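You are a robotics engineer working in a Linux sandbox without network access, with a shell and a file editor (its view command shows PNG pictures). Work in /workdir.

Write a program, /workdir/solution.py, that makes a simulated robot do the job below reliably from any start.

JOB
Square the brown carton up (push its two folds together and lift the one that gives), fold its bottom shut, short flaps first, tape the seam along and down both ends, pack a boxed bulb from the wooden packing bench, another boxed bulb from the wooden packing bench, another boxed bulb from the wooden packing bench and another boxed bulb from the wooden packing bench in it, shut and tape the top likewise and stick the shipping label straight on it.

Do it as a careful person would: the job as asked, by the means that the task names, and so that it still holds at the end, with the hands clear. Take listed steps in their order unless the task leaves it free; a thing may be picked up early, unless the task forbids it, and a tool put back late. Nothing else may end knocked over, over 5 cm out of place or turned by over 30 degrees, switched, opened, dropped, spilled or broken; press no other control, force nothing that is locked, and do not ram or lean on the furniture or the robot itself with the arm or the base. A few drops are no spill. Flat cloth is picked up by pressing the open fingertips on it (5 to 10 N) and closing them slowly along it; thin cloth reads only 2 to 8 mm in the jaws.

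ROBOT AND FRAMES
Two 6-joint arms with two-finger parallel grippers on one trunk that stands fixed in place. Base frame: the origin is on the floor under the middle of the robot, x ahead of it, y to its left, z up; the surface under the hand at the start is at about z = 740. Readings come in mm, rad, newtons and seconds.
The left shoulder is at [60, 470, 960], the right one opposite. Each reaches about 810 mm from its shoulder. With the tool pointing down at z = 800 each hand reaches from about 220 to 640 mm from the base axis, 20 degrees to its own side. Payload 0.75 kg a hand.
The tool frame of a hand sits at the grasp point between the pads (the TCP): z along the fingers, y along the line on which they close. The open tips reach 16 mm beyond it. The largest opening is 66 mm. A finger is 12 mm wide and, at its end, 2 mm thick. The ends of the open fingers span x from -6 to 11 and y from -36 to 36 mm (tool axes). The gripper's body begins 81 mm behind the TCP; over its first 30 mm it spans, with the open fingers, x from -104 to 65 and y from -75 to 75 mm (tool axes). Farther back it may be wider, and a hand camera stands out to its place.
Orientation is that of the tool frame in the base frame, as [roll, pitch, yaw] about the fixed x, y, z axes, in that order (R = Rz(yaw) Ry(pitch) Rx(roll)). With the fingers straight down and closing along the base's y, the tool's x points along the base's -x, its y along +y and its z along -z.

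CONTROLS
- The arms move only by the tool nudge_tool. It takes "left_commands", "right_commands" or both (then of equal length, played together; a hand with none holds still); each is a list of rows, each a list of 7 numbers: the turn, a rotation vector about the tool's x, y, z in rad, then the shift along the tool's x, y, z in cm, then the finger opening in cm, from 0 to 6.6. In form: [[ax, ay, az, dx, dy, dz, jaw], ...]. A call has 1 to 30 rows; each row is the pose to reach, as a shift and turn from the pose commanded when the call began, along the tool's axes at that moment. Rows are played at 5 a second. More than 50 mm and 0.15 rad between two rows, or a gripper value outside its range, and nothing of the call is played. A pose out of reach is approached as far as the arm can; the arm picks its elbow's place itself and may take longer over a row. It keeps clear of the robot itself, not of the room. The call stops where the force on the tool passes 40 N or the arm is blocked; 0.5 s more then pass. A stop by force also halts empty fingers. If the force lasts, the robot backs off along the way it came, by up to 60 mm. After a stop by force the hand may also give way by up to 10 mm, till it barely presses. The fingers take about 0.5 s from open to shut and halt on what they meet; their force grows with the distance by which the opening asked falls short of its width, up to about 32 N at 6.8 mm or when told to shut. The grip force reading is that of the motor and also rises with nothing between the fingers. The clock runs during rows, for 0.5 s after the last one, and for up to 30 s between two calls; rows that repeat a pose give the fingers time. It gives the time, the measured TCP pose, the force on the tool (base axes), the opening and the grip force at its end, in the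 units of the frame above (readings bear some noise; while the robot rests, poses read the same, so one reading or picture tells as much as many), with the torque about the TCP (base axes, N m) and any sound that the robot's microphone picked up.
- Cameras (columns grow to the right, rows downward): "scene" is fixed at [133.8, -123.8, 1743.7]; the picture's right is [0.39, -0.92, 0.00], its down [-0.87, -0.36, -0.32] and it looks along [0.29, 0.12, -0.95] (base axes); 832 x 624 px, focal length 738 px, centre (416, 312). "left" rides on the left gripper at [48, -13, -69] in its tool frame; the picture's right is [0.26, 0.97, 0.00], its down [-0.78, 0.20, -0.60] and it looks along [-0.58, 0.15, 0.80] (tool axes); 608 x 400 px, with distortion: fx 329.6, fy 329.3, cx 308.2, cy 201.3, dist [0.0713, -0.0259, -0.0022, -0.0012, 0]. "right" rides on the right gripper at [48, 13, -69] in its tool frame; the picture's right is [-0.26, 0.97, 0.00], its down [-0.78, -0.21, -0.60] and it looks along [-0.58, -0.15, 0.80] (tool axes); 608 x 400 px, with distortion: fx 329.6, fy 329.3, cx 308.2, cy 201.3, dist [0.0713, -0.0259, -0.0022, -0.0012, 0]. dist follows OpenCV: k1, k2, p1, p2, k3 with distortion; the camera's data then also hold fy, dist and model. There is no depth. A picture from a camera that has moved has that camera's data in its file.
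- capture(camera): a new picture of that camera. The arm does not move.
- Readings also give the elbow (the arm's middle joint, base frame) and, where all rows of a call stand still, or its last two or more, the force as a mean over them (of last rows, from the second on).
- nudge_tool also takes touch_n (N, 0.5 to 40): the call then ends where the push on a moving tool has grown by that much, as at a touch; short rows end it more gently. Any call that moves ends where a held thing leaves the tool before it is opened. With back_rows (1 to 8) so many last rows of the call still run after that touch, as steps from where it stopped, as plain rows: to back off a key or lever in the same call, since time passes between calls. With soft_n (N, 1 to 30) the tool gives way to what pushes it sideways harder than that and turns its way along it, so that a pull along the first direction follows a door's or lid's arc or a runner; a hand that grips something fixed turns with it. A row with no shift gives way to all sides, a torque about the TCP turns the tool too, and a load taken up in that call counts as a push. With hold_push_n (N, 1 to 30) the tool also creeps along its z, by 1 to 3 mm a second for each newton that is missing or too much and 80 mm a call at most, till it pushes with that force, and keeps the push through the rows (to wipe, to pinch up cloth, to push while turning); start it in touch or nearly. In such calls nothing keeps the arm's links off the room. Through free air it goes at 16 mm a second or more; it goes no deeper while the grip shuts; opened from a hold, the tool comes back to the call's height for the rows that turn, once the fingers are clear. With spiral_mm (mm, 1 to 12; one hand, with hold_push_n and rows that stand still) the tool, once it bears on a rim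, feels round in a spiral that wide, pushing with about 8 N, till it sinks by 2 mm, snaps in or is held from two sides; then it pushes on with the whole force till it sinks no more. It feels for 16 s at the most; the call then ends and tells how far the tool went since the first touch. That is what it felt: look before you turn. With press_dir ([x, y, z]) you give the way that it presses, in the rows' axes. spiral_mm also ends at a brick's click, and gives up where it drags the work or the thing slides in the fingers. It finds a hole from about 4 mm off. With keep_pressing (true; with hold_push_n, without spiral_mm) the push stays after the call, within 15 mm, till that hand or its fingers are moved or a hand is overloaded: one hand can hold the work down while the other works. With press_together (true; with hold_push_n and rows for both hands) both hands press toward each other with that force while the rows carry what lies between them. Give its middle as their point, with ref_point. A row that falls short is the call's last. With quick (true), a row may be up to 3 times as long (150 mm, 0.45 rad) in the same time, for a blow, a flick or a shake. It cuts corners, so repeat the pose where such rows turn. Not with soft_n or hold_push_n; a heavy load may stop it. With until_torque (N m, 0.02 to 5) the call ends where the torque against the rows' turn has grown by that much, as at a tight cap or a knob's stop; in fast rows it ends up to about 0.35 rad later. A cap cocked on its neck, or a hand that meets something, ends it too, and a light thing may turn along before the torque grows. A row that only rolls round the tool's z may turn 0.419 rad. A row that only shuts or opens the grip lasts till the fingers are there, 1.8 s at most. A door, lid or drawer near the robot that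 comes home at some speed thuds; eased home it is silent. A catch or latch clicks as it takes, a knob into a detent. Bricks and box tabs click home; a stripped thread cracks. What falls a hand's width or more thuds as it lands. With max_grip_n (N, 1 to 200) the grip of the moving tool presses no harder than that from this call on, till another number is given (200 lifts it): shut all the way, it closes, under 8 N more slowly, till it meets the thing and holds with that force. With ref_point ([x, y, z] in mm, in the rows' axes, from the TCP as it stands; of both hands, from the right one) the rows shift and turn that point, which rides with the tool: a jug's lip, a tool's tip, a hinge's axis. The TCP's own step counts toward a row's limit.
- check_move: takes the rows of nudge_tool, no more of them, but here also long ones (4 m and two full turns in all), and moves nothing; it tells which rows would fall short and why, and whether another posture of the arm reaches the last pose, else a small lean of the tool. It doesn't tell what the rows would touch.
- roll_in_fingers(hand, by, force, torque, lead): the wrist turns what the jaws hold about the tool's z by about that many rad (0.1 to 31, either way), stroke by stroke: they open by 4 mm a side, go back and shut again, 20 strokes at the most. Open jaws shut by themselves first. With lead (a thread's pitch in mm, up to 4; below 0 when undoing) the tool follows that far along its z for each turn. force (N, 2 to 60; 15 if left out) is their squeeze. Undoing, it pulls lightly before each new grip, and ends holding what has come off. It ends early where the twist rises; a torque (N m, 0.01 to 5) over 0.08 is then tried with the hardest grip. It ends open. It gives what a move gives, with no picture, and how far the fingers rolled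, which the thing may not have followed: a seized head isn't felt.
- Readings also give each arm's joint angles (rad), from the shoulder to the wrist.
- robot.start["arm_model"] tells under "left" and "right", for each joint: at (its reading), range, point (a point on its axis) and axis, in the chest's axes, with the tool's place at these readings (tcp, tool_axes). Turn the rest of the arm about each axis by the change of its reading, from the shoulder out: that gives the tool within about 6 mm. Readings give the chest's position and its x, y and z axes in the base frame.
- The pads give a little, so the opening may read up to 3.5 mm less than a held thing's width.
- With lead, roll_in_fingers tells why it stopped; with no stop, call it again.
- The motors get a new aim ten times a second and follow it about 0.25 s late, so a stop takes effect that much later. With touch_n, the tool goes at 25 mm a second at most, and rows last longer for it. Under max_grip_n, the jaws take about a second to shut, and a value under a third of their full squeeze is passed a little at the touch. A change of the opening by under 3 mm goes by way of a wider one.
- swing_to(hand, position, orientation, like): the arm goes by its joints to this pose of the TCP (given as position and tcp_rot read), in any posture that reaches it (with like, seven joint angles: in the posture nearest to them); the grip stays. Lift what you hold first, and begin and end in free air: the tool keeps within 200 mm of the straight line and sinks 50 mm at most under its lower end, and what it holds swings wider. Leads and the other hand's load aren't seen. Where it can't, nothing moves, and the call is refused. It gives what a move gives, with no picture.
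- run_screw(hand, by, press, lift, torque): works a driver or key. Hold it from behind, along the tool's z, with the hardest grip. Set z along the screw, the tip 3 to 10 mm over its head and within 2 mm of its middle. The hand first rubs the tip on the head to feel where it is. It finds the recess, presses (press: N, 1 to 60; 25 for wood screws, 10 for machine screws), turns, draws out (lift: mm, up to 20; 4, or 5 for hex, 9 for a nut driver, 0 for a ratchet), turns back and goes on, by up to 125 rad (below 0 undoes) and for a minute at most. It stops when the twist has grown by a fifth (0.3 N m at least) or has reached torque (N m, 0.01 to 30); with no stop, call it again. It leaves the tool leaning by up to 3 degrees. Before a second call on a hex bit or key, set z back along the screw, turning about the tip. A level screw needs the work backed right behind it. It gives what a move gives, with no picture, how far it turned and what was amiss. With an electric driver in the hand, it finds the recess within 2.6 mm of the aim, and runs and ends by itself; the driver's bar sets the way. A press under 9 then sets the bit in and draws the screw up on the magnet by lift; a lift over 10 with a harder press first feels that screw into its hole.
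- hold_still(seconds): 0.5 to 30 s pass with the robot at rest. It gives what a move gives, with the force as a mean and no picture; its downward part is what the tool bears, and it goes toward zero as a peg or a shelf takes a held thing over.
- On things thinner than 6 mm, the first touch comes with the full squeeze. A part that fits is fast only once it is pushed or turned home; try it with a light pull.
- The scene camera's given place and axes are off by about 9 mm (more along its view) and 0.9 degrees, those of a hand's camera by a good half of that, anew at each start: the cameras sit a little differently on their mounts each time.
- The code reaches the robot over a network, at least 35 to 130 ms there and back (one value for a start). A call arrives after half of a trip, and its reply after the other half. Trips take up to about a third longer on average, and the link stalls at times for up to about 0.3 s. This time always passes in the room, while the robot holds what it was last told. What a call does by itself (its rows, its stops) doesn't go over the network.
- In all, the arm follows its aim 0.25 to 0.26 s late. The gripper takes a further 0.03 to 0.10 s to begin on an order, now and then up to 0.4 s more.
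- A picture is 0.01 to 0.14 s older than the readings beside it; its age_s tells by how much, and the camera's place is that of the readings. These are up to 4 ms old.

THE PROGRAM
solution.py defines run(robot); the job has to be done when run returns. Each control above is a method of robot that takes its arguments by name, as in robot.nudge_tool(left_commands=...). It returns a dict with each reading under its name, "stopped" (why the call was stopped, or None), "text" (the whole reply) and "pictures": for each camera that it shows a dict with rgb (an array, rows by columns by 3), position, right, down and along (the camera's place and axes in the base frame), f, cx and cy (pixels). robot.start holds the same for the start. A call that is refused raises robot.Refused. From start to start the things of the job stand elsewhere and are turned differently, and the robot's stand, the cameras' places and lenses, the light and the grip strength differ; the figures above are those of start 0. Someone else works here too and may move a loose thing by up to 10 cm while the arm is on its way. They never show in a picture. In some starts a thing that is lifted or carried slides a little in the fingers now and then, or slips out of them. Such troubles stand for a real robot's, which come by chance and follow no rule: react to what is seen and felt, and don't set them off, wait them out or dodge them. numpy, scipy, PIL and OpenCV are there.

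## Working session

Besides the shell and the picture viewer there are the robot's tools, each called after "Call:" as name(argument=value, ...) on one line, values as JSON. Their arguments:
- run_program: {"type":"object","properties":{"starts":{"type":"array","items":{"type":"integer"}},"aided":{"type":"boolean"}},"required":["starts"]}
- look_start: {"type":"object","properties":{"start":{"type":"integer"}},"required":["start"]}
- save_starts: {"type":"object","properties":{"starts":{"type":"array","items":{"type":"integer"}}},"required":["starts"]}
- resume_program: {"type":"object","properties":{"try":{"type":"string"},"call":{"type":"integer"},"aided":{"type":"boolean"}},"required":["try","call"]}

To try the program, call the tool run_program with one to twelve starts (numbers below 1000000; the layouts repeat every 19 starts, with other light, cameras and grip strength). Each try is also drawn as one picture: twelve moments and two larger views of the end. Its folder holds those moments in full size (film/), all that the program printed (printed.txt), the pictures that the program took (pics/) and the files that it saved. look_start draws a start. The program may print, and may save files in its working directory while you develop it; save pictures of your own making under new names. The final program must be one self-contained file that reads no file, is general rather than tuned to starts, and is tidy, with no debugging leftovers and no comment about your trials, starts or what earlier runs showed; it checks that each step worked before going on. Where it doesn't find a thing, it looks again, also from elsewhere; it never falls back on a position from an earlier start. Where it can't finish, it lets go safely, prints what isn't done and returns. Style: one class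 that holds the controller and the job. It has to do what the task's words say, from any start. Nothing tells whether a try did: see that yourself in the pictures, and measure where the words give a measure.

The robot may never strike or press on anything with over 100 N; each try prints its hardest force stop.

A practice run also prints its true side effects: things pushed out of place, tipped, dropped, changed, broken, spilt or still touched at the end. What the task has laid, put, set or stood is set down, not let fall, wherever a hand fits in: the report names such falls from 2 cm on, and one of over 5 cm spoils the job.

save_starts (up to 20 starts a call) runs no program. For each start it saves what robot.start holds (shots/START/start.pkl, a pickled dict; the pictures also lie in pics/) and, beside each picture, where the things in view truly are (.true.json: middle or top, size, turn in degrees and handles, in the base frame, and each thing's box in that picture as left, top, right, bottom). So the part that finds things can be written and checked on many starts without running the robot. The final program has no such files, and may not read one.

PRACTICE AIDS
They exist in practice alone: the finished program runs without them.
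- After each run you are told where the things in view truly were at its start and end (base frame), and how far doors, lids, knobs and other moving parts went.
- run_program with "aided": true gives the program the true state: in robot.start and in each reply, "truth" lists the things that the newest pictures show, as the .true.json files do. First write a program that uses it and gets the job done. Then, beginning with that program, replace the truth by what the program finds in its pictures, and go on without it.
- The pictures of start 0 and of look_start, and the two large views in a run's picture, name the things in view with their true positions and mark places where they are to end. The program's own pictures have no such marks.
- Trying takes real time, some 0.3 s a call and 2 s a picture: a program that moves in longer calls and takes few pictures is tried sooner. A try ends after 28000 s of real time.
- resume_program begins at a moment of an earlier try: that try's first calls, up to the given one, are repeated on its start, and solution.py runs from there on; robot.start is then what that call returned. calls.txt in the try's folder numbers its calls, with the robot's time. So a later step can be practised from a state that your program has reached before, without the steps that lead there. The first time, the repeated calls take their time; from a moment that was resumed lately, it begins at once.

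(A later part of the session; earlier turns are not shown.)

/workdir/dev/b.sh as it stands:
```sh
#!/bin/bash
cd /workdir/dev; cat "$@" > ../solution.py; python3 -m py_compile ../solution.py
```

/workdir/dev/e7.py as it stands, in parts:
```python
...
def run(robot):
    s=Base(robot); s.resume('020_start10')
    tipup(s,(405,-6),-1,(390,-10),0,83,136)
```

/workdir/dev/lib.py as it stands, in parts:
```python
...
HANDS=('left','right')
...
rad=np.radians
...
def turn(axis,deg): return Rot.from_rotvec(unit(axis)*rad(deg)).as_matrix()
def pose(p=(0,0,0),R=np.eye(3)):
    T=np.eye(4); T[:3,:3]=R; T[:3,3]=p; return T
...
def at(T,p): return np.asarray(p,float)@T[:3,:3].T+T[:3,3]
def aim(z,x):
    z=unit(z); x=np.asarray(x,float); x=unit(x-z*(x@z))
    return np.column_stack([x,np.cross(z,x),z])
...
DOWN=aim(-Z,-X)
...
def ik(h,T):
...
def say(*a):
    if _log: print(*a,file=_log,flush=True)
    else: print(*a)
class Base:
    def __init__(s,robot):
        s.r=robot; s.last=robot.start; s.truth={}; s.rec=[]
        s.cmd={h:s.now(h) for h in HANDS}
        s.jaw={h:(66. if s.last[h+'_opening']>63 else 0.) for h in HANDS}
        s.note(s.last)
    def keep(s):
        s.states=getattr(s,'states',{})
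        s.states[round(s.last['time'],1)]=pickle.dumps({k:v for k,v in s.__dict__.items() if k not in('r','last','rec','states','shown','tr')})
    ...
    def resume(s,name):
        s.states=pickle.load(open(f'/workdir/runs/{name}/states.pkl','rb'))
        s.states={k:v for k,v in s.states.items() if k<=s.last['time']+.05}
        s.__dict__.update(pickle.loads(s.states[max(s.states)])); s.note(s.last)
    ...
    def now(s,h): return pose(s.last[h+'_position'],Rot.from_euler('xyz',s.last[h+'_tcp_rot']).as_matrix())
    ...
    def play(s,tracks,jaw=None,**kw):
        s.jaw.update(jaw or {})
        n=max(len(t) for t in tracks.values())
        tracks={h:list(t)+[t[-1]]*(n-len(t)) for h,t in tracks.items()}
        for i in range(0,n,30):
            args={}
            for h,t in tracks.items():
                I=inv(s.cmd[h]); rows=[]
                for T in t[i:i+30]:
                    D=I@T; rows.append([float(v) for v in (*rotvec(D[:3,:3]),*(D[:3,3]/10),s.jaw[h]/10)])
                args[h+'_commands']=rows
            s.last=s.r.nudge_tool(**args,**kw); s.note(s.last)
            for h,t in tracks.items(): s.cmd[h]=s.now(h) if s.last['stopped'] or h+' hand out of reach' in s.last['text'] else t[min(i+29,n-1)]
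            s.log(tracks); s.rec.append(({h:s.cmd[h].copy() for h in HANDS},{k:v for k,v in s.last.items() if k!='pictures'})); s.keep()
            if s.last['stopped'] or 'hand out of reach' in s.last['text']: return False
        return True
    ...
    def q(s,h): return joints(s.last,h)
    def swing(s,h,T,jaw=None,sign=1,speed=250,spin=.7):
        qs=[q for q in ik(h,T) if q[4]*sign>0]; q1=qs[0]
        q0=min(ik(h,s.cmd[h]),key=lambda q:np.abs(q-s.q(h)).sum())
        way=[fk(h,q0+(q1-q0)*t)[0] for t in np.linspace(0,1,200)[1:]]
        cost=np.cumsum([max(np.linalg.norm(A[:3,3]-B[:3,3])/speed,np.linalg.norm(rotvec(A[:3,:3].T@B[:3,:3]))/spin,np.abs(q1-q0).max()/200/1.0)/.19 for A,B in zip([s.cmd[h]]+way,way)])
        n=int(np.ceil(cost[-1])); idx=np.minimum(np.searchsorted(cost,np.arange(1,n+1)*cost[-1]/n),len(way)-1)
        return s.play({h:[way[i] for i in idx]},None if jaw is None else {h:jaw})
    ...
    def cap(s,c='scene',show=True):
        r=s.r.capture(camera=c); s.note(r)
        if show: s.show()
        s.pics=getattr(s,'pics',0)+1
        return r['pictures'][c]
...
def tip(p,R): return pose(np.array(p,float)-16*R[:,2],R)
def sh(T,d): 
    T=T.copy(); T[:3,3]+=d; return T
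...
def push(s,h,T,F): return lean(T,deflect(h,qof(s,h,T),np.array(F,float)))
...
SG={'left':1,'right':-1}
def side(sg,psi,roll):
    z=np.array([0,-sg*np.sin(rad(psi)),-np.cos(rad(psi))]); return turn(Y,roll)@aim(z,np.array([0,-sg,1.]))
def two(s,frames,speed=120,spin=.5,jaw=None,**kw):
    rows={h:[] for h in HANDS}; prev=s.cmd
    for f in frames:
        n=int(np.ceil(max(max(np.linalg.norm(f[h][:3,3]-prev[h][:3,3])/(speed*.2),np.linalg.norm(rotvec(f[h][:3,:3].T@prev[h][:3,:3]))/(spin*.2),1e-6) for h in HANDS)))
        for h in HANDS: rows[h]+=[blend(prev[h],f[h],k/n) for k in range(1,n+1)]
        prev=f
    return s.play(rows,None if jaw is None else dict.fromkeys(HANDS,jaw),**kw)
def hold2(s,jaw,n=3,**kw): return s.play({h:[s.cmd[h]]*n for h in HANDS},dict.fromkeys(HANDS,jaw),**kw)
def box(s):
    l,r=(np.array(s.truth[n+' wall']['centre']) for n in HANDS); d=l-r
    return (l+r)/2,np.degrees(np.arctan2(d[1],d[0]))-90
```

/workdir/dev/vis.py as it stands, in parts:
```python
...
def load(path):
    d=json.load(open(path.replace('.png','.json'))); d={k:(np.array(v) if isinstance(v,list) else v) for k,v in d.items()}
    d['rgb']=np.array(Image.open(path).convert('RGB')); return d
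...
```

```bash
cd /workdir; cat dev/e6.py; echo ------; cat dev/e5.py; echo -----; cat dev/e4.py; cat dev/mont.py
```

```text
def run(robot):
    s=Base(robot); s.resume('020_start10'); s.cap()
    c0,yaw0=box(s); say(c0,yaw0)
    def hands(c,yaw,roll,back=0,t0=54):
        B=pose(c,turn(Z,yaw)@turn(Y,roll))
        R=turn(Z,yaw)@turn(Y,-t0+min(roll,66))@DOWN
        return {h:pose(at(B,[-120,sg*120,5])-back*R[:,2],R) for h,sg in SG.items()}
    for h in HANDS: s.swing(h,sh(hands(c0,yaw0,0,50)[h],[0,SG[h]*60,90]),jaw=50)
    two(s,[hands(c0,yaw0,0,45)]); two(s,[hands(c0,yaw0,0,0)],speed=60)
    hold2(s,0,max_grip_n=12)
    c1=np.array([385,-10,876.]); E=c1+[-80,0,-136]
    def onedge(r,up=0): return hands(E+turn(Y,r)@[-136,0,80]+[0,0,up],0,r)
    way=[]
    ce=E+turn(Y,66)@[-136,0,80]
    for r in range(0,67,11):
        t=r/66; c=c0+(ce-c0)*t; c[2]=740+136*np.sin(rad(r))+83*np.cos(rad(r))+(22 if r else 0)
        way.append(hands(c,yaw0*(1-t),r))
    two(s,way); hold2(s,0,max_grip_n=3)
    two(s,[onedge(66,-3)],speed=40)
    two(s,[onedge(r,-3) for r in (72,78,84,90)],speed=60)
    hold2(s,40,max_grip_n=200)
    two(s,[{h:sh(s.cmd[h],[-5,0,45]) for h in HANDS}],speed=60); s.cap()
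    say('== short flaps')
    c,yaw=box(s); say(c,yaw); B=pose(c+[0,0,52],turn(Z,yaw))
    def fl(h,a,r=None):
        sg=SG[h]; tilt=np.interp(a,[0,70,120],[25,25,10]); r=np.interp(a,[60,110],[66,52])
        P=[15,sg*(120-r*np.sin(rad(a))+4*np.cos(rad(a))),r*np.cos(rad(a))+3*np.sin(rad(a))]
        return B@tip(P,turn(Y,-15)@turn(X,-sg*tilt)@DOWN)
    two(s,[{h:sh(fl(h,-25),[0,0,50]) for h in HANDS}]); two(s,[{h:fl(h,-25) for h in HANDS}],jaw=0)
    for rng in (range(-10,41,10),range(50,111,10)):
        two(s,[{h:fl(h,a) for h in HANDS} for a in rng],speed=50)
    robot.hold_still(seconds=25)
    two(s,[{h:fl(h,a) for h in HANDS} for a in (90,70,50,30)],speed=50)
    two(s,[{h:sh(s.cmd[h],[-30,SG[h]*100,60]) for h in HANDS}])
    s.cap()
    say('== long flaps')
    c,yaw=box(s); say(c,yaw); B=pose(c+[0,0,56],turn(Z,yaw))
    def lf(h,a):
        sg=SG[h]; r=np.interp(a,[40,90],[66,58])
        P=[-sg*(80-r*np.sin(rad(a))+5*np.cos(rad(a))),sg*14,r*np.cos(rad(a))+3*np.sin(rad(a))]
        return B@tip(P,side(sg,45,-15))
    two(s,[{h:sh(lf(h,-25),[0,0,60]) for h in HANDS},{h:lf(h,-25) for h in HANDS}])
    for rng in ((-10,0,10),(20,30),(40,50),(60,70,80),(90,100)):
        two(s,[{h:lf(h,a) for h in HANDS} for a in rng],speed=40); s.cap()
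------
def run(robot):
    s=Base(robot); s.resume('019_start10')
    A=np.array([385,82,s.zl]); B=np.array([385,82-240,s.zr+3.5])
    RL=aim([0,-np.tan(rad(42)),-1],-X)
    L=lambda F,d=0: push(s,'left',tip(A+[0,2+d,0],RL),[0,-F,-1.5])
    def Rr(th,F):
        tilt=np.interp(th,[0,20,85,160],[12,12,-18,-18]); xt=np.interp(th,[0,30,85],[0,0,28])
        R=turn(Y,-xt)@turn(X,tilt)@DOWN
        P=B+160*np.array([0,-np.cos(rad(th)),np.sin(rad(th))])+[0,0,3.5]
        return push(s,'right',pose(P-R@[0,7,4],R),F)
    def diag(th,F):
        return F*unit([0,240+160*np.cos(rad(th)),-160*np.sin(rad(th))])+[0,0,-1]
    Fm=lambda th: np.interp(th,[0,12,40,90],[20,18,10,8])
    for ths in ((10,15,20,25,30),(35,40,45,50,55,60),(65,70,75,80,85,90)):
        s.play({'left':[L(diag(t,Fm(t))[1]) for t in np.repeat(ths,2)],'right':[Rr(t,diag(t,Fm(t))) for t in np.linspace(ths[0]-2.5,ths[-1],2*len(ths))]})
    s.cap()
    s.both([L(0)],[Rr(92,[0,4,-12])],speed=20)
    s.move('left',L(0,40),speed=50)
    s.move('left',sh(L(0,150),[0,0,80]))
    for ths in ((95,100,105,110),(115,120,125,130),(135,140,145,150,155)):
        s.move('right',*[Rr(t,[0,np.interp(t,[90,150],[4,2]),np.interp(t,[90,130],[-12,-6])]) for t in ths],speed=50)
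    s.cap()
    for ths in ((145,135,125),(115,105),(95,85),(75,65)):
        s.move('right',*[Rr(t,[0,0,np.interp(t,[90,130],[-3,-3])]) for t in ths],speed=50)
    s.move('right',sh(s.cmd['right'],[0,-60,40]))
    s.cap()
-----
def gunR(d,phi):
    d=unit(d); u=-(d*np.cos(rad(phi))+Z*np.sin(rad(phi))); w=np.cross(Z,d)
    return np.column_stack([u,np.cross(w,u),w])
def held(beta): return pose([-200,34,0],turn(Y,-beta)@DOWN)
def run(robot):
    s=Base(robot); s.resume('015_start10')
    H=held(63); z=s.z
    W=lambda y,z,phi,x=400: pose([x,y,z],gunR(Y,phi))@H
    s.move('left',pose([290,110,880],aim([0.15,-0.7,-1],[-0.35,1,0])))
    for phi,dz in ((45,10),(128,10)):
        print('----',phi)
        if phi>100:
            s.move('right',W(-260,z+100,80),speed=100,spin=.5)
            s.swing('right',W(-250,z+100,phi),spin=.5)
        s.move('right',W(-280,z+30,phi),speed=100,spin=.5)
        s.move('right',W(-280,z-40,phi),speed=20,touch_n=5)
        z0=(s.now('right')@inv(H))[2,3]; print(z0)
        s.move('right',W(-280,z0-dz,phi),speed=20)
        s.cap('left')
        s.move('right',W(-210,z0-dz,phi),speed=30)
        s.cap('left')
        s.move('right',W(-210,z0+25,phi),speed=30)
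        s.cap('left')
import sys
from PIL import Image, ImageDraw
# usage: mont.py out cols scale files...
out,cols,sc=sys.argv[1],int(sys.argv[2]),float(sys.argv[3])
fs=sys.argv[4:]
ims=[]
for f in fs:
    rot=False; crop=None
    if '@' in f:
        f,c=f.split('@'); crop=tuple(int(x) for x in c.split(','))
    im=Image.open(f).convert('RGB')
    if crop: im=im.crop(crop)
    if f.endswith(('_left.png','_right.png')): im=im.rotate(180)
    im=im.resize((int(im.width*sc),int(im.height*sc)),Image.LANCZOS)
    ImageDraw.Draw(im).text((3,3),f.split('/')[-1],fill=(255,255,0))
    ims.append(im)
w=max(i.width for i in ims); h=max(i.height for i in ims)
rows=(len(ims)+cols-1)//cols
W=Image.new('RGB',(w*cols,h*rows))
for j,im in enumerate(ims): W.paste(im,((j%cols)*w,(j//cols)*h))
W.save(out)
```

View /workdir/start0/pics/000_scene.png

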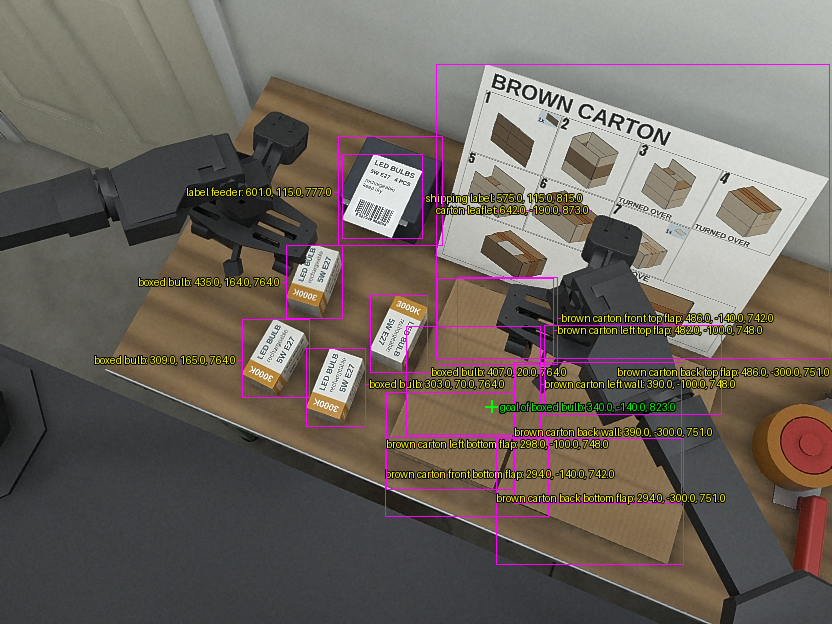

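```bash
cd /workdir; cat runs/023_start10/log.txt | cut -c1-200; ls runs/023_start10 runs/023_start10/pics; cat dev/e7.py; python3 -c "
import json;print(json.dumps(json.load(open('shots/0/pics/000_scene.true.json')))[:6000])"
```

```text
   T: carton[406, 0, 742] y-91 t0 fbf=1 gun[424, -448, 769] y5 t0 label[575, 215, 815] y-90 t0 lbf=0 ltf=1 lw=86 rbf=0 rtf=0
[405.5  -6.  823.5] -1.173929544392621
t134.1 l p[249 178 943] e[-3 0 -7] F[0 -3 -2] j49.6
   T: bbf=0
t136.2 r p[247 -182 949] e[0 1 -1] F[0 3 -1] j49.6
   T: btf=-1
t137.8 l p[250 124 858] e[-1 7 -3] F[-0 2 1] j49.6
t137.8 r p[249 -127 865] e[2 -5 4] F[-1 -1 1] j49.6
t139.5 l p[288 123 826] e[-2 6 -3] F[-0 2 1] j49.6
t139.5 r p[284 -126 832] e[-1 -3 3] F[-1 -1 1] j49.6
t143.3 l p[289 122 826] e[-1 6 -3] F[-1 2 2] j3.1
t143.3 r p[286 -123 832] e[0 0 3] F[-1 -1 0] j3.1
   T: carton[407, -7, 742] y-91 t1 lw=87 rbf=1
t145.5 l p[291 117 951] e[-7 3 -14] F[1 -1 -2] j3.1
t145.5 r p[291 -127 957] e[-3 -1 -9] F[0 0 -2] j3.1
   T: carton[361, -9, 823] y-92 t26 lbf=-1 rbf=-1
   T: carton[360, -9, 823] y-92 t26
t147.5 l p[324 112 1021] e[-8 1 -5] F[-2 3 -0] j3.1
t147.5 r p[326 -131 1026] e[-3 -3 0] F[-1 -3 -3] j3.1
   T: carton[333, -11, 875] y-92 t51 lbf=2 rbf=-3
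t149.5 l p[376 110 1014] e[-4 0 -2] F[-4 3 0] j3.1
t149.5 r p[380 -133 1017] e[-0 -3 1] F[-4 -2 -3] j3.1
   T: carton[323, -14, 878] y-91 t76 lbf=4 lw=88 rbf=-4
t150.9 l p[376 110 1014] e[-4 0 -2] F[-3 3 1] j3.4
t150.9 r p[380 -132 1017] e[0 -2 1] F[2 1 2] j3.1
   T: carton[323, -15, 878] y-91 t76
t152.6 l p[377 109 986] e[-3 -1 -2] F[4 -6 8] j4.8
t152.6 r p[380 -133 990] e[0 -3 2] F[4 2 7] j4.4
   T: carton[317, -19, 870] y-92 t80 ftf=13 lbf=-2 lw=94 rbf=3
t154.8 l p[377 109 985] e[-3 -1 -3] F[1 -1 -0] j40.1
t154.8 r p[380 -134 991] e[0 -4 3] F[-3 -2 -1] j39.8
   T: carton[362, -22, 876] y-89 t90 fbf=0 ftf=0 lbf=-1 lw=88 rbf=1
t156.5 l p[391 110 1022] e[0 0 0] F[-5 3 -2] j40.1
t156.5 r p[399 -132 1036] e[-0 -2 1] F[-5 -4 -2] j39.8
   >> left hand out of reach, approached as far as the arm can: row 5 (row 5: joint 5 at its end (1 is at the shoulder); short by 10.0 mm and 0.0 rad)
== short flaps
[443.5 -22.5 876. ] 1.1787591699112312
t159.0 l p[434 130 1033] e[0 0 0] F[-2 2 -1] j3.1
t159.0 r p[440 -169 1040] e[0 0 0] F[-4 -2 -2] j0.0
   T: carton[396, -8, 895] y-89 t96 ftf=-1 lbf=-9 lw=84 rbf=0
   STOP stopped in row 9 (right hand): the held thing left the tool; the commanded pose 
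   T: lw=83
t162.6 l p[440 54 1010] e[-13 -12 15] F[-9 4 13] j11.2
t162.6 r p[463 -121 995] e[7 -12 0] F[-3 -6 1] j0.0
   T: carton[405, -25, 885] y-91 t94 fbf=-2 lbf=43 lw=89 rbf=38
t164.5 l p[443 35 975] e[0 0 0] F[0 0 2] j0.0
t164.5 r p[458 -93 973] e[0 0 0] F[-0 0 2] j0.0
   T: bbf=-1 carton[395, -28, 876] y-91 t90 fbf=-1 lbf=71 lw=91 rbf=67 rtf=-1
   STOP stopped in row 7 (left hand): the held thing left the tool; the commanded pose i
t167.6 l p[450 82 1003] e[-2 -4 -2] F[4 -3 0] j0.0
t167.6 r p[460 -130 1002] e[4 0 -4] F[3 2 -1] j0.0
   T: carton[394, -26, 876] y-90 t90 lbf=36 lw=90 rbf=34
t171.6 l p[450 46 943] e[-3 -8 23] F[-2 1 8] j0.0
t171.6 r p[457 -94 943] e[1 4 23] F[-3 -2 12] j0.0
   T: carton[396, -26, 876] y-90 t90 fbf=3 lbf=97 rbf=95
t172.7 l p[448 46 943] e[-4 -18 38] F[2 -8 22] j0.0
t172.7 r p[456 -93 942] e[0 15 37] F[2 7 24] j0.0
   T: carton[394, -26, 876] y-90 t90 rbf=96
t176.1 l p[452 70 998] e[-1 -5 -2] F[3 -3 0] j0.0
t176.1 r p[459 -119 998] e[2 1 -2] F[4 4 -0] j0.0
   T: carton[394, -25, 876] y-90 t90 fbf=1 lbf=53 rbf=52
t178.2 l p[403 221 1052] e[0 -4 1] F[3 -1 0] j0.0
t178.2 r p[410 -271 1051] e[3 -1 1] F[3 1 -0] j0.0
runs/023_start10:
calls.txt
film
film.png
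log.txt
pics
printed.txt
rec.pkl
solution.py
states.pkl

runs/023_start10/pics:
090_scene.json
090_scene.png
091_scene.json
091_scene.png
098_scene.json
098_scene.png
100_scene.json
100_scene.png
102_scene.json
102_scene.png
104_scene.json
104_scene.png
109_scene.json
109_scene.png
111_scene.json
111_scene.png
121_scene.json
121_scene.png
SG={'left':1,'right':-1}
def side(sg,psi,roll):
    z=np.array([0,-sg*np.sin(rad(psi)),-np.cos(rad(psi))]); return turn(Y,roll)@aim(z,np.array([0,-sg,1.]))
def two(s,frames,speed=120,spin=.5,jaw=None,**kw):
    rows={h:[] for h in HANDS}; prev=s.cmd
    for f in frames:
        n=int(np.ceil(max(max(np.linalg.norm(f[h][:3,3]-prev[h][:3,3])/(speed*.2),np.linalg.norm(rotvec(f[h][:3,:3].T@prev[h][:3,:3]))/(spin*.2),1e-6) for h in HANDS)))
        for h in HANDS: rows[h]+=[blend(prev[h],f[h],k/n) for k in range(1,n+1)]
        prev=f
    return s.play(rows,None if jaw is None else dict.fromkeys(HANDS,jaw),**kw)
def tipup(s,c0,yaw0,c1,yaw1,h0,h1,F=7):
    def hands(c,yaw,roll,gap,F):
        Q=turn(Z,yaw)
        return {h:push(s,h,tip(np.array(c)+Q@Y*sg*(127+gap),Q@side(sg,55,roll-50)),Q@Y*-sg*F) for h,sg in SG.items()}
    c0=np.array([*c0,740.+h0]); c1=np.array([*c1,740.+h1])
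    pre=hands(c0+[0,0,60],yaw0,15,50,0)
    for h in HANDS: s.swing(h,pre[h],jaw=66)
    two(s,[hands(c0,yaw0,0,20,0)]); two(s,[hands(c0,yaw0,0,0,F)],speed=30)
    way=[]
    for r in range(0,91,10):
        t=r/90; c=c0+(c1-c0)*t; c[2]=740+h1*np.sin(rad(r))+h0*np.cos(rad(r))+22
        way.append(hands(c,yaw0+(yaw1-yaw0)*t,r,0,F))
    for w in way:
        two(s,[w]); s.cap()
        for n in ('left wall','right wall'):
            t=s.truth[n]; h=n.split()[0]; ax=np.array(t['axis']); d=tipof(s.now(h))-t['centre']; say('    ',n,'tip-centre',d.round(0),'axis',ax)
    return
    two(s,[hands(c1+[0,0,-4],yaw1,90,0,F)],speed=30)
    two(s,[hands(c1,yaw1,90,25,0)],speed=40)
    two(s,[hands(c1+[0,0,60],yaw1,60,60,0)])
def run(robot):
    s=Base(robot); s.resume('020_start10')
    tipup(s,(405,-6),-1,(390,-10),0,83,136)
{"time_s": 0.0, "things": [{"name": "boxed bulb", "centre": [303.0, 70.0, 764.0], "size": [88.0, 48.0, 48.0], "yaw": 3.0, "tilt": 0, "foot_top_z": [740.0, 788.0], "box": [306, 348, 365, 426]}, {"name": "brown carton inside", "top": [340.0, -140.0, 823.0], "size": [228.0, 148.0], "yaw": -90.0}, {"name": "boxed bulb", "centre": [407.0, 20.0, 764.0], "size": [88.0, 48.0, 48.0], "yaw": 178.0, "tilt": 0, "foot_top_z": [740.0, 788.0], "box": [370, 295, 427, 372]}, {"name": "boxed bulb", "centre": [435.0, 164.0, 764.0], "size": [88.0, 48.0, 48.0], "yaw": 5.0, "tilt": 0, "foot_top_z": [740.0, 788.0], "box": [286, 245, 342, 318]}, {"name": "boxed bulb", "centre": [309.0, 165.0, 764.0], "size": [88.0, 48.0, 48.0], "yaw": -4.0, "tilt": 0, "foot_top_z": [740.0, 788.0], "box": [242, 319, 309, 397]}, {"name": "shipping label", "centre": [575.0, 115.0, 815.0], "size": [76.0, 114.0, 0.0], "yaw": -90.0, "tilt": 0, "foot_top_z": [814.0, 816.0], "box": [342, 154, 422, 238]}, {"name":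 "brown carton left wall", "centre": [390.0, -100.0, 748.0], "moves": "turns", "axis": [-1.0, 0.0, 0.0], "pivot": [390.0, -180.0, 749.0], "now": 2.0, "shut_open": [90.0, 0.0], "box": [406, 326, 540, 434]}, {"name": "brown carton back wall", "centre": [390.0, -300.0, 751.0], "moves": "turns", "axis": [-1.0, 0.0, 0.0], "pivot": [390.0, -420.0, 749.0], "now": 178.0, "shut_open": [90.0, 0.0], "box": [514, 362, 681, 503]}, {"name": "brown carton front bottom flap", "centre": [294.0, -140.0, 742.0], "handles": [[261.0, -101.0, 742.0]], "moves": "turns", "axis": [0.0, 1.0, 0.0], "pivot": [334.0, -140.0, 742.0], "now": 0.0, "shut_open": [90.0, 0.0], "box": [385, 437, 548, 516]}, {"name": "brown carton left bottom flap", "centre": [298.0, -100.0, 748.0], "handles": [[265.0, -125.0, 749.0]], "moves": "turns", "axis": [0.0, -1.0, 0.03], "pivot": [338.0, -100.0, 748.0], "now": 0.0, "shut_open": [90.0, 0.0], "box": [386, 392, 513, 489]}, {"name": "brown carton front top flap", "centre": [486.0, -140.0, 742.0], "handles": [[519.0, -140.0, 742.0]], "moves": "turns", "axis": [0.0, -1.0, 0.0], "pivot": [446.0, -140.0, 742.0], "now": 0.0, "shut_open": [90.0, 0.0], "box": [457, 277, 557, 364]}, {"name": "brown carton back bottom flap", "centre": [294.0, -300.0, 751.0], "handles": [[262.0, -339.0, 751.0]], "moves": "turns", "axis": [0.0, -1.0, 0.0], "pivot": [334.0, -300.0, 751.0], "now": 0.0, "shut_open": [90.0, 0.0], "box": [496, 438, 683, 564]}, {"name": "brown carton left top flap", "centre": [482.0, -100.0, 748.0], "handles": [[515.0, -100.0, 748.0]], "moves": "turns", "axis": [0.0, 1.0, -0.03], "pivot": [442.0, -100.0, 748.0], "now": 0.0, "shut_open": [90.0, 0.0], "box": [437, 278, 553, 364]}, {"name": "brown carton back top flap", "centre": [486.0, -300.0, 751.0], "handles": [[519.0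, -300.0, 751.0]], "moves": "turns", "axis": [0.0, 1.0, 0.0], "pivot": [446.0, -300.0, 751.0], "now": 0.0, "shut_open": [90.0, 0.0], "box": [544, 325, 721, 414]}, {"name": "label feeder", "centre": [601.0, 115.0, 777.0], "size": [120.0, 118.0, 75.0], "yaw": -90.0, "tilt": 0, "foot_top_z": [740.0, 815.0], "box": [338, 136, 442, 245]}, {"name": "carton leaflet", "centre": [642.0, -190.0, 873.0], "size": [420.0, 193.0, 265.0], "yaw": -90.0, "tilt": 0, "foot_top_z": [740.0, 1005.0], "box": [436, 64, 829, 358]}]}
```

```bash
cd /workdir/dev; python3 - <<'E'
s=open('lib.py').read()
s=s.replace("""            for h,t in tracks.items(): s.cmd[h]=s.now(h) if s.last['stopped'] or h+' hand out of reach' in s.last['text'] else t[min(i+29,n-1)]""","""            for h,t in tracks.items(): s.cmd[h]=s.now(h) if s.last['stopped'] or h+' hand out of reach' in s.last['text'] else t[min(i+29,n-1)]
            far='hand out of reach' in s.last['text']""")
s=s.replace("""            if s.last['stopped'] or 'hand out of reach' in s.last['text']: return False""","""            if far or (s.last['stopped'] and 'touch_n' not in kw and not getattr(s,'lax',0)): raise Abort
            if s.last['stopped']: return False""")
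s=s.replace("class Base:","class Abort(Exception): pass\ndef run(robot):\n    try: go(robot)\n    except Abort: print('ABORT')\nclass Base:")
open('lib.py','w').write(s)
E
cat > e6.py <<'E'
def go(robot):
    s=Base(robot); s.resume('020_start10'); s.cap()
    c0,yaw0=box(s); say(c0,yaw0)
    def hands(c,yaw,roll,back=0,t0=50):
        B=pose(c,turn(Z,yaw)@turn(Y,roll))
        R=turn(Z,yaw)@turn(Y,-t0+roll)@DOWN
        return {h:pose(at(B,[-118,sg*120,0])-back*R[:,2],R) for h,sg in SG.items()}
    for h in HANDS: s.swing(h,sh(hands(c0,yaw0,0,50)[h],[0,SG[h]*60,90]),jaw=50)
    two(s,[hands(c0,yaw0,0,45)]); two(s,[hands(c0,yaw0,0,0)],speed=60)
    hold2(s,0,max_grip_n=12)
    c1=np.array([360,-10,876.]); E=c1+[-80,0,-136]; RE=72
    ce=E+turn(Y,RE+6)@[-136,0,80]
    way=[]
    for r in range(0,RE+1,12):
        t=r/RE; c=c0+(ce-c0)*t; c[2]=740+136*np.sin(rad(r))+83*np.cos(rad(r))+(25 if r else 0)
        way.append(hands(c,yaw0*(1-t),r))
    two(s,way); s.cap()
    two(s,[{h:sh(s.cmd[h],[0,0,-18]) for h in HANDS}],speed=40); s.cap()
    hold2(s,30,max_grip_n=200); s.cap()
    two(s,[{h:pose(s.cmd[h][:3,3]+[0,0,50],DOWN) for h in HANDS}],speed=60); s.cap()
    say('== short flaps')
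    c,yaw=box(s); say(c,yaw); B=pose(c+[0,0,52],turn(Z,yaw))
    def fl(h,a,r=None):
        sg=SG[h]; tilt=np.interp(a,[0,70,120],[25,25,10]); r=np.interp(a,[60,110],[66,52])
        P=[15,sg*(120-r*np.sin(rad(a))+4*np.cos(rad(a))),r*np.cos(rad(a))+3*np.sin(rad(a))]
        return B@tip(P,turn(Y,-15)@turn(X,-sg*tilt)@DOWN)
    two(s,[{h:sh(fl(h,-25),[0,0,50]) for h in HANDS}]); two(s,[{h:fl(h,-25) for h in HANDS}],jaw=0)
    for rng in (range(-10,41,10),range(50,111,10)):
        two(s,[{h:fl(h,a) for h in HANDS} for a in rng],speed=50)
    robot.hold_still(seconds=25)
    two(s,[{h:fl(h,a) for h in HANDS} for a in (90,70,50,30)],speed=50)
    two(s,[{h:sh(s.cmd[h],[-30,SG[h]*100,60]) for h in HANDS}])
    s.cap()
    say('== long flaps')
    c,yaw=box(s); say(c,yaw); B=pose(c+[0,0,56],turn(Z,yaw))
    def lf(h,a):
        sg=SG[h]; r=np.interp(a,[40,90],[66,58])
        P=[-sg*(80-r*np.sin(rad(a))+5*np.cos(rad(a))),sg*14,r*np.cos(rad(a))+3*np.sin(rad(a))]
        return B@tip(P,side(sg,45,-15))
    two(s,[{h:sh(lf(h,-25),[0,0,60]) for h in HANDS},{h:lf(h,-25) for h in HANDS}])
    for rng in ((-10,0,10),(20,30),(40,50),(60,70,80),(90,100)):
        two(s,[{h:lf(h,a) for h in HANDS} for a in rng],speed=40); s.cap()
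E
./b.sh lib.py e6.py
```

```text
(no output)
```

Call:
resume_program(try="020_start10", call=66, aided=true)

```text
start 10: the program ran to its end; ended at 182 s after 33 calls; force stops 1, the hardest at 40 N; side effects: none; picture: runs/025_start10/film.png
truly, at the start (base frame, mm): brown carton middle [390.0, -40.0, 742.0], turned -90.0 degrees; boxed bulb middle [467.0, 173.0, 764.0], turned 148.0 degrees; brown carton inside top [340.0, -40.0, 823.0], turned -90.0 degrees; boxed bulb middle [309.0, 265.0, 764.0], turned -4.0 degrees; boxed bulb middle [435.0, 264.0, 764.0], turned 5.0 degrees; boxed bulb middle [303.0, 170.0, 764.0], turned 3.0 degrees; shipping label middle [575.0, 215.0, 815.0], turned -90.0 degrees; brown carton left bottom flap middle [298.0, 0.0, 748.0], turned to 0.0 degrees (shut 90.0, open 0.0); brown carton front bottom flap middle [294.0, -40.0, 742.0], turned to 0.0 degrees (shut 90.0, open 0.0); label feeder middle [601.0, 215.0, 777.0], turned -90.0 degrees; brown carton left wall middle [390.0, 0.0, 748.0], turned to 2.0 degrees (shut 90.0, open 0.0); brown carton back bottom flap middle [294.0, -200.0, 751.0], turned to 0.0 degrees (shut 90.0, open 0.0); brown carton back wall middle [390.0, -200.0, 751.0], turned to 178.0 degrees (shut 90.0, open 0.0); brown carton left top flap middle [482.0, 0.0, 748.0], turned to 0.0 degrees (shut 90.0, open 0.0); brown carton front top flap middle [486.0, -40.0, 742.0], turned to 0.0 degrees (shut 90.0, open 0.0); brown carton back top flap middle [486.0, -200.0, 751.0], turned to 0.0 degrees (shut 90.0, open 0.0)
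truly, at the end (base frame, mm): brown carton middle [422.0, 13.0, 742.0], turned -91.0 degrees; boxed bulb middle [275.0, 376.0, 764.0], turned 88.0 degrees; boxed bulb middle [420.0, 376.0, 764.0], turned 89.0 degrees; boxed bulb middle [491.0, 377.0, 764.0], turned -94.0 degrees; boxed bulb middle [348.0, 374.0, 764.0], turned 89.0 degrees; shipping label middle [575.0, 215.0, 815.0], turned -90.0 degrees; brown carton back wall middle [421.0, -33.0, 899.0], turned to 106.8 degrees (shut 90.0, open 0.0); brown carton back bottom flap middle [325.0, -31.0, 899.0], turned to 0.0 degrees (shut 90.0, open 0.0); brown carton back top flap middle [518.0, -34.0, 899.0], turned to -1.1 degrees (shut 90.0, open 0.0); brown carton right wall middle [420.0, -132.0, 820.0], turned to 73.2 degrees (shut 90.0, open 0.0); brown carton right top flap middle [512.0, -133.0, 820.0], turned to -0.0 degrees (shut 90.0, open 0.0); brown carton left wall middle [423.0, 112.0, 821.0], turned to 73.2 degrees (shut 90.0, open 0.0); brown carton left bottom flap middle [331.0, 113.0, 821.0], turned to 0.5 degrees (shut 90.0, open 0.0); brown carton right bottom flap middle [328.0, -129.0, 820.0], turned to 1.4 degrees (shut 90.0, open 0.0); brown carton front bottom flap middle [326.0, 15.0, 743.0], turned to 1.2 degrees (shut 90.0, open 0.0); brown carton left top flap middle [516.0, 110.0, 821.0], turned to 1.1 degrees (shut 90.0, open 0.0)
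truly, parts that move: brown carton left bottom flap turns from 90 (shut) to 0 (open) degrees: 0 at the start, 0 to 0.5 on the way, 0.5 at the end; brown carton front bottom flap turns from 90 (shut) to 0 (open) degrees: 0 at the start, 0 to 1.3 on the way, 1.2 at the end; brown carton left wall turns from 90 (shut) to 0 (open) degrees: 2 at the start, 2 to 95.3 on the way, 73.2 at the end; brown carton back bottom flap turns from 90 (shut) to 0 (open) degrees: 0 at the start, 0 to 0 on the way, 0 at the end; brown carton back wall turns from 90 (shut) to 0 (open) degrees: 178 at the start, 84.7 to 178 on the way, 106.8 at the end; brown carton left top flap turns from 90 (shut) to 0 (open) degrees: 0 at the start, 0 to 1.1 on the way, 1.1 at the end; brown carton front top flap turns from 90 (shut) to 0 (open) degrees: 0 at the start, 0 to 0 on the way, 0 at the end; brown carton back top flap turns from 90 (shut) to 0 (open) degrees: 0 at the start, -1.3 to 0 on the way, -1.1 at the end
```

```bash
cd /workdir; cat runs/025_start10/log.txt | cut -c1-200; ls runs/025_start10/film; tail -8 runs/025_start10/calls.txt | cut -c1-150
```

```text
   T: carton[406, 0, 742] y-91 t0 fbf=1 gun[424, -448, 769] y5 t0 label[575, 215, 815] y-90 t0 lbf=0 ltf=1 lw=86 rbf=0 rtf=0
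[405.5  -6.  823.5] -1.173929544392621
t134.1 l p[249 178 938] e[-3 1 -8] F[0 -3 -2] j49.6
   T: bbf=0
t136.2 r p[247 -182 944] e[0 1 -2] F[0 3 -1] j49.6
   T: btf=-1
t137.8 l p[255 124 850] e[-1 7 -2] F[-0 2 1] j49.6
t137.8 r p[253 -128 857] e[3 -5 4] F[-1 -2 2] j49.3
   T: carton[408, 6, 742] y-93 t0 lw=90 rbf=2
t139.3 l p[276 114 830] e[-14 -3 7] F[-9 10 22] j49.6
t139.3 r p[279 -123 828] e[-6 1 4] F[-4 -2 2] j49.3
   T: carton[422, 13, 742] y-91 t0 lw=95 rbf=4
t142.3 l p[277 112 830] e[-13 -4 7] F[-9 11 21] j0.0
t142.3 r p[285 -125 826] e[-0 -2 2] F[-1 -1 -0] j0.0
   T: lw=86 rbf=2
t147.0 l p[289 113 1028] e[-4 3 -5] F[-2 3 -2] j0.0
t147.0 r p[292 -134 1033] e[-1 -4 1] F[-3 -4 -1] j0.0
t148.4 l p[289 111 1014] e[-4 1 0] F[1 0 2] j0.0
t148.4 r p[293 -132 1020] e[-0 -2 5] F[1 -0 1] j0.0
t150.0 l p[289 112 1014] e[-5 2 -0] F[-1 0 0] j29.9
t150.0 r p[293 -131 1018] e[-1 -1 4] F[-0 0 0] j29.9
t151.8 l p[290 110 1053] e[-3 -0 -12] F[3 -4 1] j29.9
t151.8 r p[294 -131 1060] e[1 -1 -5] F[2 3 2] j29.9
== short flaps
[422.    7.  823.5] -0.9391909457355752
t154.0 l p[433 166 995] e[-2 1 -3] F[1 -1 2] j29.9
t154.0 r p[429 -154 1002] e[-2 -2 4] F[-0 -0 1] j29.9
t155.3 l p[432 166 950] e[-4 1 2] F[0 -0 2] j0.0
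t155.3 r p[430 -152 954] e[-1 -1 6] F[-0 1 2] j0.0
t158.3 l p[429 99 936] e[-6 4 -6] F[-3 3 0] j0.0
t158.3 r p[429 -85 943] e[-3 -5 1] F[-2 -2 0] j0.0
t161.6 l p[428 60 921] e[-6 -20 46] F[-8 2 30] j0.0
t161.6 r p[439 -66 919] e[7 0 43] F[-15 -18 31] j0.0
   T: lw=75 rbf=1
t165.8 l p[425 87 986] e[-10 -17 38] F[3 -3 -1] j0.0
t165.8 r p[436 -92 983] e[5 -1 35] F[4 3 0] j0.0
   T: lw=73
t167.7 l p[395 192 1038] e[-10 -12 30] F[3 -2 -0] j0.0
t167.7 r p[405 -195 1038] e[3 -5 30] F[3 2 0] j0.0
== long flaps
[421.5 -10.  820.5] -0.704420811380075
t172.5 l p[294 4 994] e[-13 -13 48] F[0 0 2] j0.0
t172.5 r p[536 -44 1003] e[5 -7 57] F[1 0 1] j0.0
t174.5 l p[330 6 999] e[-15 -11 46] F[-2 3 0] j0.0
t174.5 r p[496 -42 991] e[5 -6 38] F[5 3 0] j0.0
t176.1 l p[352 4 993] e[-15 -12 47] F[-2 2 1] j0.0
t176.1 r p[476 -41 983] e[6 -5 37] F[4 3 0] j0.0
t177.7 l p[371 2 981] e[-14 -14 49] F[-2 2 0] j0.0
t177.7 r p[458 -38 968] e[6 -2 37] F[4 2 -1] j0.0
t179.8 l p[384 -2 952] e[-13 -17 51] F[-1 2 0] j0.0
t179.8 r p[449 -37 951] e[8 -1 50] F[1 -0 1] j0.0
t181.3 l p[388 -5 936] e[-8 -21 55] F[1 -0 2] j0.0
t181.3 r p[450 -36 935] e[9 -0 55] F[1 -1 1] j0.0
00_130s.png
01_130s.png
02_138s.png
03_147s.png
04_149s.png
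05_150s.png
06_162s.png
07_168s.png
08_176s.png
09_178s.png
10_181s.png
11_182s.png
92 176.1 s nudge_tool
93 176.3 s capture
94 177.7 s nudge_tool
95 177.9 s capture
96 179.8 s nudge_tool
97 179.9 s capture
98 181.3 s nudge_tool
99 181.5 s capture
```

View /workdir/runs/025_start10/film.png

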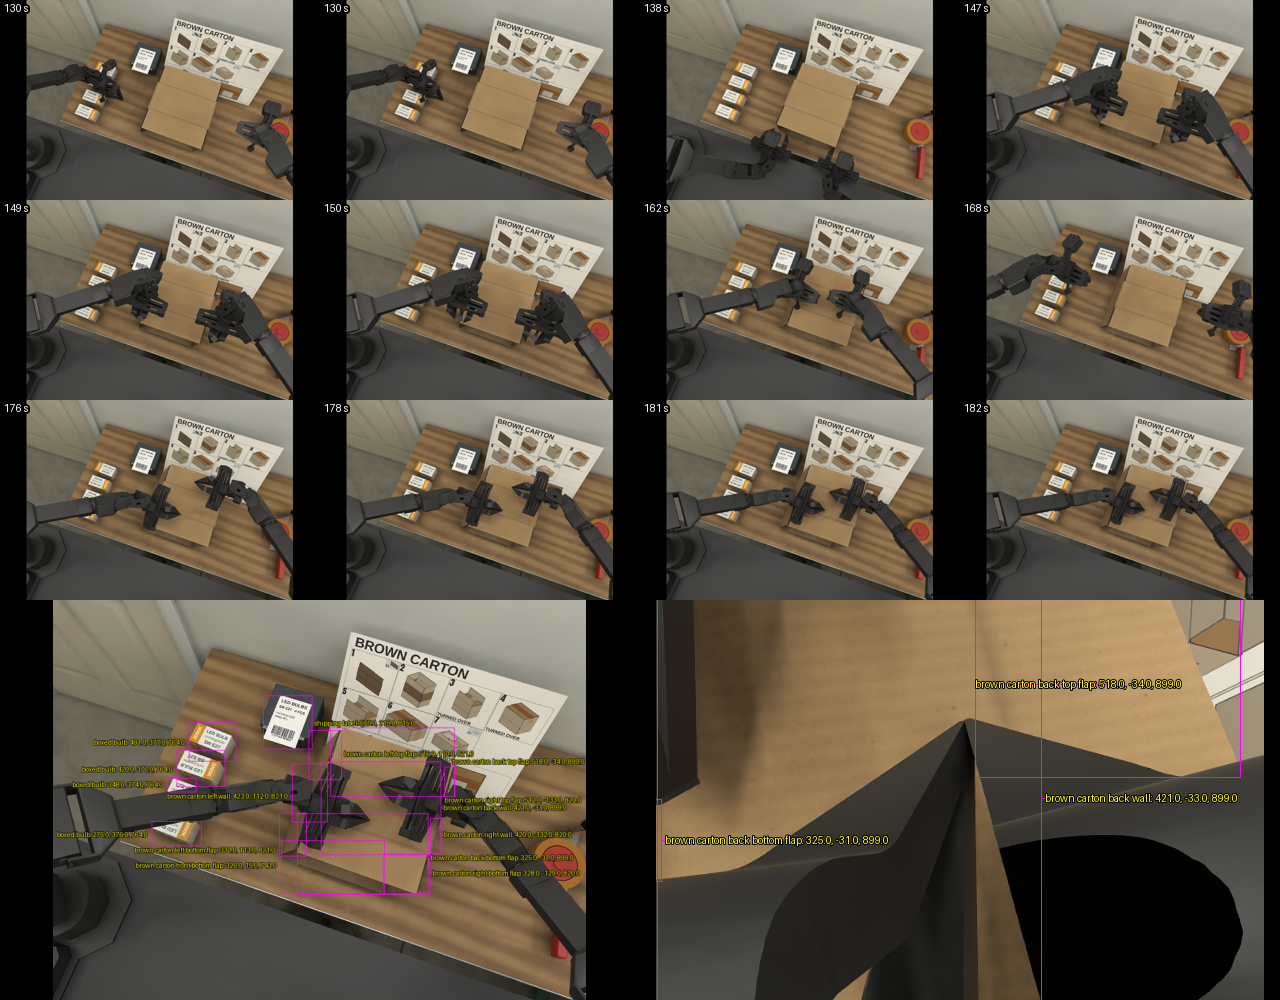

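```bash
cd /workdir; sed -n '/^def run/,$p' runs/023_start10/solution.py | head -24; sed -n 66,74p runs/025_start10/calls.txt; python3 dev/mont.py /tmp/m.png 2 0.8 runs/025_start10/film/02_138s.png runs/023_start10/film/02*.png
```

```text
def run(robot):
    s=Base(robot); s.resume('020_start10'); s.cap()
    c0,yaw0=box(s); say(c0,yaw0)
    def hands(c,yaw,roll,back=0,t0=50,t1=25):
        B=pose(c,turn(Z,yaw)@turn(Y,roll))
        R=turn(Z,yaw)@turn(Y,-t0+(t0+t1)*roll/90)@DOWN
        return {h:pose(at(B,[-118,sg*120,5])-back*R[:,2],R) for h,sg in SG.items()}
    for h in HANDS: s.swing(h,sh(hands(c0,yaw0,0,50)[h],[0,SG[h]*60,90]),jaw=50)
    two(s,[hands(c0,yaw0,0,50)]); two(s,[hands(c0,yaw0,0,0)],speed=60)
    hold2(s,0,max_grip_n=12); s.cap()
    c1=np.array([375,-10,876.])
    way=[]
    for r in range(0,91,10):
        t=r/90; c=c0+(c1-c0)*t; c[2]=740+136*np.sin(rad(r))+83*np.cos(rad(r))+(22 if r else 0)
        way.append(hands(c,yaw0*(1-t),r))
    for i in (1,4,7): two(s,way[i:i+3]); s.cap()
    hold2(s,0,max_grip_n=4)
    two(s,[hands(c1+[0,0,-6],0,90)],speed=30)
    hold2(s,40,max_grip_n=200)
    two(s,[hands(c1,0,90,45)],speed=60); s.cap()
    say('== short flaps')
    c,yaw=box(s); say(c,yaw); B=pose(c+[0,0,52],turn(Z,yaw))
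    def fl(h,a,r=None):
        sg=SG[h]; tilt=np.interp(a,[0,70,120],[25,25,10]); r=np.interp(a,[60,110],[66,52])
66 130.0 s capture
67 130.2 s capture
68 134.1 s nudge_tool
69 136.2 s nudge_tool
70 137.8 s nudge_tool
71 139.3 s nudge_tool
72 142.3 s nudge_tool
73 147.0 s nudge_tool
74 147.1 s capture
```

View /tmp/m.png

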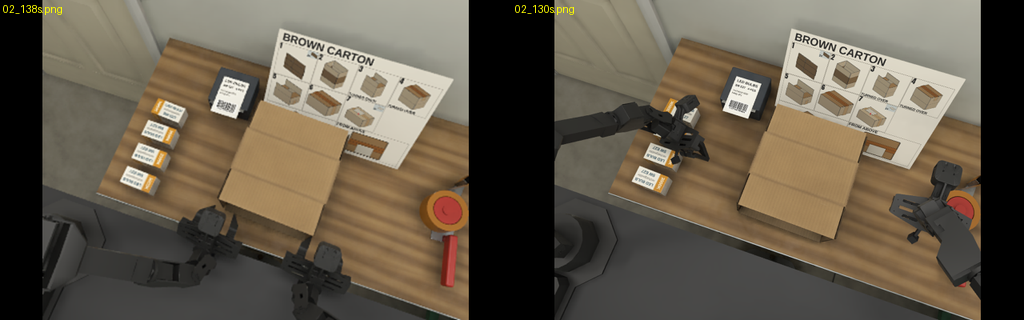

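```bash
cd /workdir/dev; cat > e7.py <<'E'
def go(robot):
    s=Base(robot); s.resume('020_start10'); s.cap()
    c0,yaw0=box(s); say(c0,yaw0)
    def hands(c,yaw,roll,gap=0,F=0):
        B=pose(c,turn(Z,yaw)@turn(Y,roll))
        return {h:push(s,h,B@tip([0,sg*(122+gap),25],aim(-sg*Y,X)),B[:3,1]*-sg*F) for h,sg in SG.items()}
    for h in HANDS:
        T=sh(hands(c0,yaw0,0,50)[h],[0,0,80]); say(ik(h,T),s.q(h))
        s.swing(h,T,jaw=66)
    two(s,[hands(c0,yaw0,0,25)]); two(s,[hands(c0,yaw0,0,0,8)],speed=30); s.cap()
    c1=np.array([385,-10,876.])
    way=[]
    for r in range(0,91,10):
        t=r/90; c=c0+(c1-c0)*t; c[2]=740+136*np.sin(rad(r))+83*np.cos(rad(r))+25
        c[0]=min(c[0],541-136*np.cos(rad(r))-83*np.sin(rad(r)))
        way.append(hands(c,yaw0*(1-t),r,0,8))
    for i in (0,1,4,7): 
        two(s,way[i:i+3] if i else way[:1]); s.cap(); say(box(s))
    two(s,[hands(c1+[0,0,-4],0,90,0,8)],speed=30); s.cap()
    two(s,[hands(c1,0,90,30)],speed=40); s.cap()
    two(s,[{h:sh(s.cmd[h],[0,SG[h]*30,170]) for h in HANDS}])
    s.cap()
E
./b.sh lib.py e7.py
```

```text
(no output)
```

Call:
resume_program(try="020_start10", call=66, aided=true)

```text
start 10: the program ran to its end; ended at 151 s after 11 calls; force stops 0; side effects: bulb carton right is still touched; bulb carton left is still touched; picture: runs/026_start10/film.png
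truly, at the start (base frame, mm): brown carton middle [390.0, -40.0, 742.0], turned -90.0 degrees; boxed bulb middle [467.0, 173.0, 764.0], turned 148.0 degrees; brown carton inside top [340.0, -40.0, 823.0], turned -90.0 degrees; boxed bulb middle [309.0, 265.0, 764.0], turned -4.0 degrees; boxed bulb middle [435.0, 264.0, 764.0], turned 5.0 degrees; boxed bulb middle [303.0, 170.0, 764.0], turned 3.0 degrees; shipping label middle [575.0, 215.0, 815.0], turned -90.0 degrees; brown carton left bottom flap middle [298.0, 0.0, 748.0], turned to 0.0 degrees (shut 90.0, open 0.0); brown carton front bottom flap middle [294.0, -40.0, 742.0], turned to 0.0 degrees (shut 90.0, open 0.0); label feeder middle [601.0, 215.0, 777.0], turned -90.0 degrees; brown carton left wall middle [390.0, 0.0, 748.0], turned to 2.0 degrees (shut 90.0, open 0.0); brown carton back bottom flap middle [294.0, -200.0, 751.0], turned to 0.0 degrees (shut 90.0, open 0.0); brown carton back wall middle [390.0, -200.0, 751.0], turned to 178.0 degrees (shut 90.0, open 0.0); brown carton left top flap middle [482.0, 0.0, 748.0], turned to 0.0 degrees (shut 90.0, open 0.0); brown carton front top flap middle [486.0, -40.0, 742.0], turned to 0.0 degrees (shut 90.0, open 0.0); brown carton back top flap middle [486.0, -200.0, 751.0], turned to 0.0 degrees (shut 90.0, open 0.0)
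truly, at the end (base frame, mm): brown carton middle [343.0, -10.0, 841.0], turned -90.0 degrees; boxed bulb middle [275.0, 376.0, 764.0], turned 88.0 degrees; brown carton inside top [365.0, -4.0, 934.0], turned -90.0 degrees; boxed bulb middle [420.0, 376.0, 764.0], turned 89.0 degrees; boxed bulb middle [491.0, 377.0, 764.0], turned -94.0 degrees; boxed bulb middle [348.0, 374.0, 764.0], turned 89.0 degrees; shipping label middle [575.0, 215.0, 815.0], turned -90.0 degrees; brown carton left wall middle [401.0, 107.0, 891.0], turned to 84.3 degrees (shut 90.0, open 0.0); brown carton right wall middle [399.0, -136.0, 908.0], turned to 84.3 degrees (shut 90.0, open 0.0); brown carton left bottom flap middle [336.0, 112.0, 956.0], turned to 0.1 degrees (shut 90.0, open 0.0); brown carton right bottom flap middle [333.0, -131.0, 973.0], turned to -0.1 degrees (shut 90.0, open 0.0); brown carton right top flap middle [465.0, -141.0, 843.0], turned to -0.0 degrees (shut 90.0, open 0.0); brown carton left top flap middle [467.0, 101.0, 826.0], turned to 1.1 degrees (shut 90.0, open 0.0); brown carton back wall middle [457.0, -19.0, 958.0], turned to 95.7 degrees (shut 90.0, open 0.0); brown carton back bottom flap middle [389.0, -13.0, 1025.0], turned to 0.0 degrees (shut 90.0, open 0.0); brown carton back top flap middle [527.0, -24.0, 891.0], turned to -1.3 degrees (shut 90.0, open 0.0)
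truly, parts that move: brown carton left bottom flap turns from 90 (shut) to 0 (open) degrees: 0 at the start, 0 to 0.1 on the way, 0.1 at the end; brown carton front bottom flap turns from 90 (shut) to 0 (open) degrees: 0 at the start, 0 to 1.3 on the way, 1.2 at the end; brown carton left wall turns from 90 (shut) to 0 (open) degrees: 2 at the start, 2 to 88.2 on the way, 84.3 at the end; brown carton back bottom flap turns from 90 (shut) to 0 (open) degrees: 0 at the start, 0 to 0 on the way, 0 at the end; brown carton back wall turns from 90 (shut) to 0 (open) degrees: 178 at the start, 91.8 to 178 on the way, 95.7 at the end; brown carton left top flap turns from 90 (shut) to 0 (open) degrees: 0 at the start, 0 to 1.1 on the way, 1.1 at the end; brown carton front top flap turns from 90 (shut) to 0 (open) degrees: 0 at the start, 0 to 0 on the way, 0 at the end; brown carton back top flap turns from 90 (shut) to 0 (open) degrees: 0 at the start, -1.3 to 0 on the way, -1.3 at the end
ABORT
```

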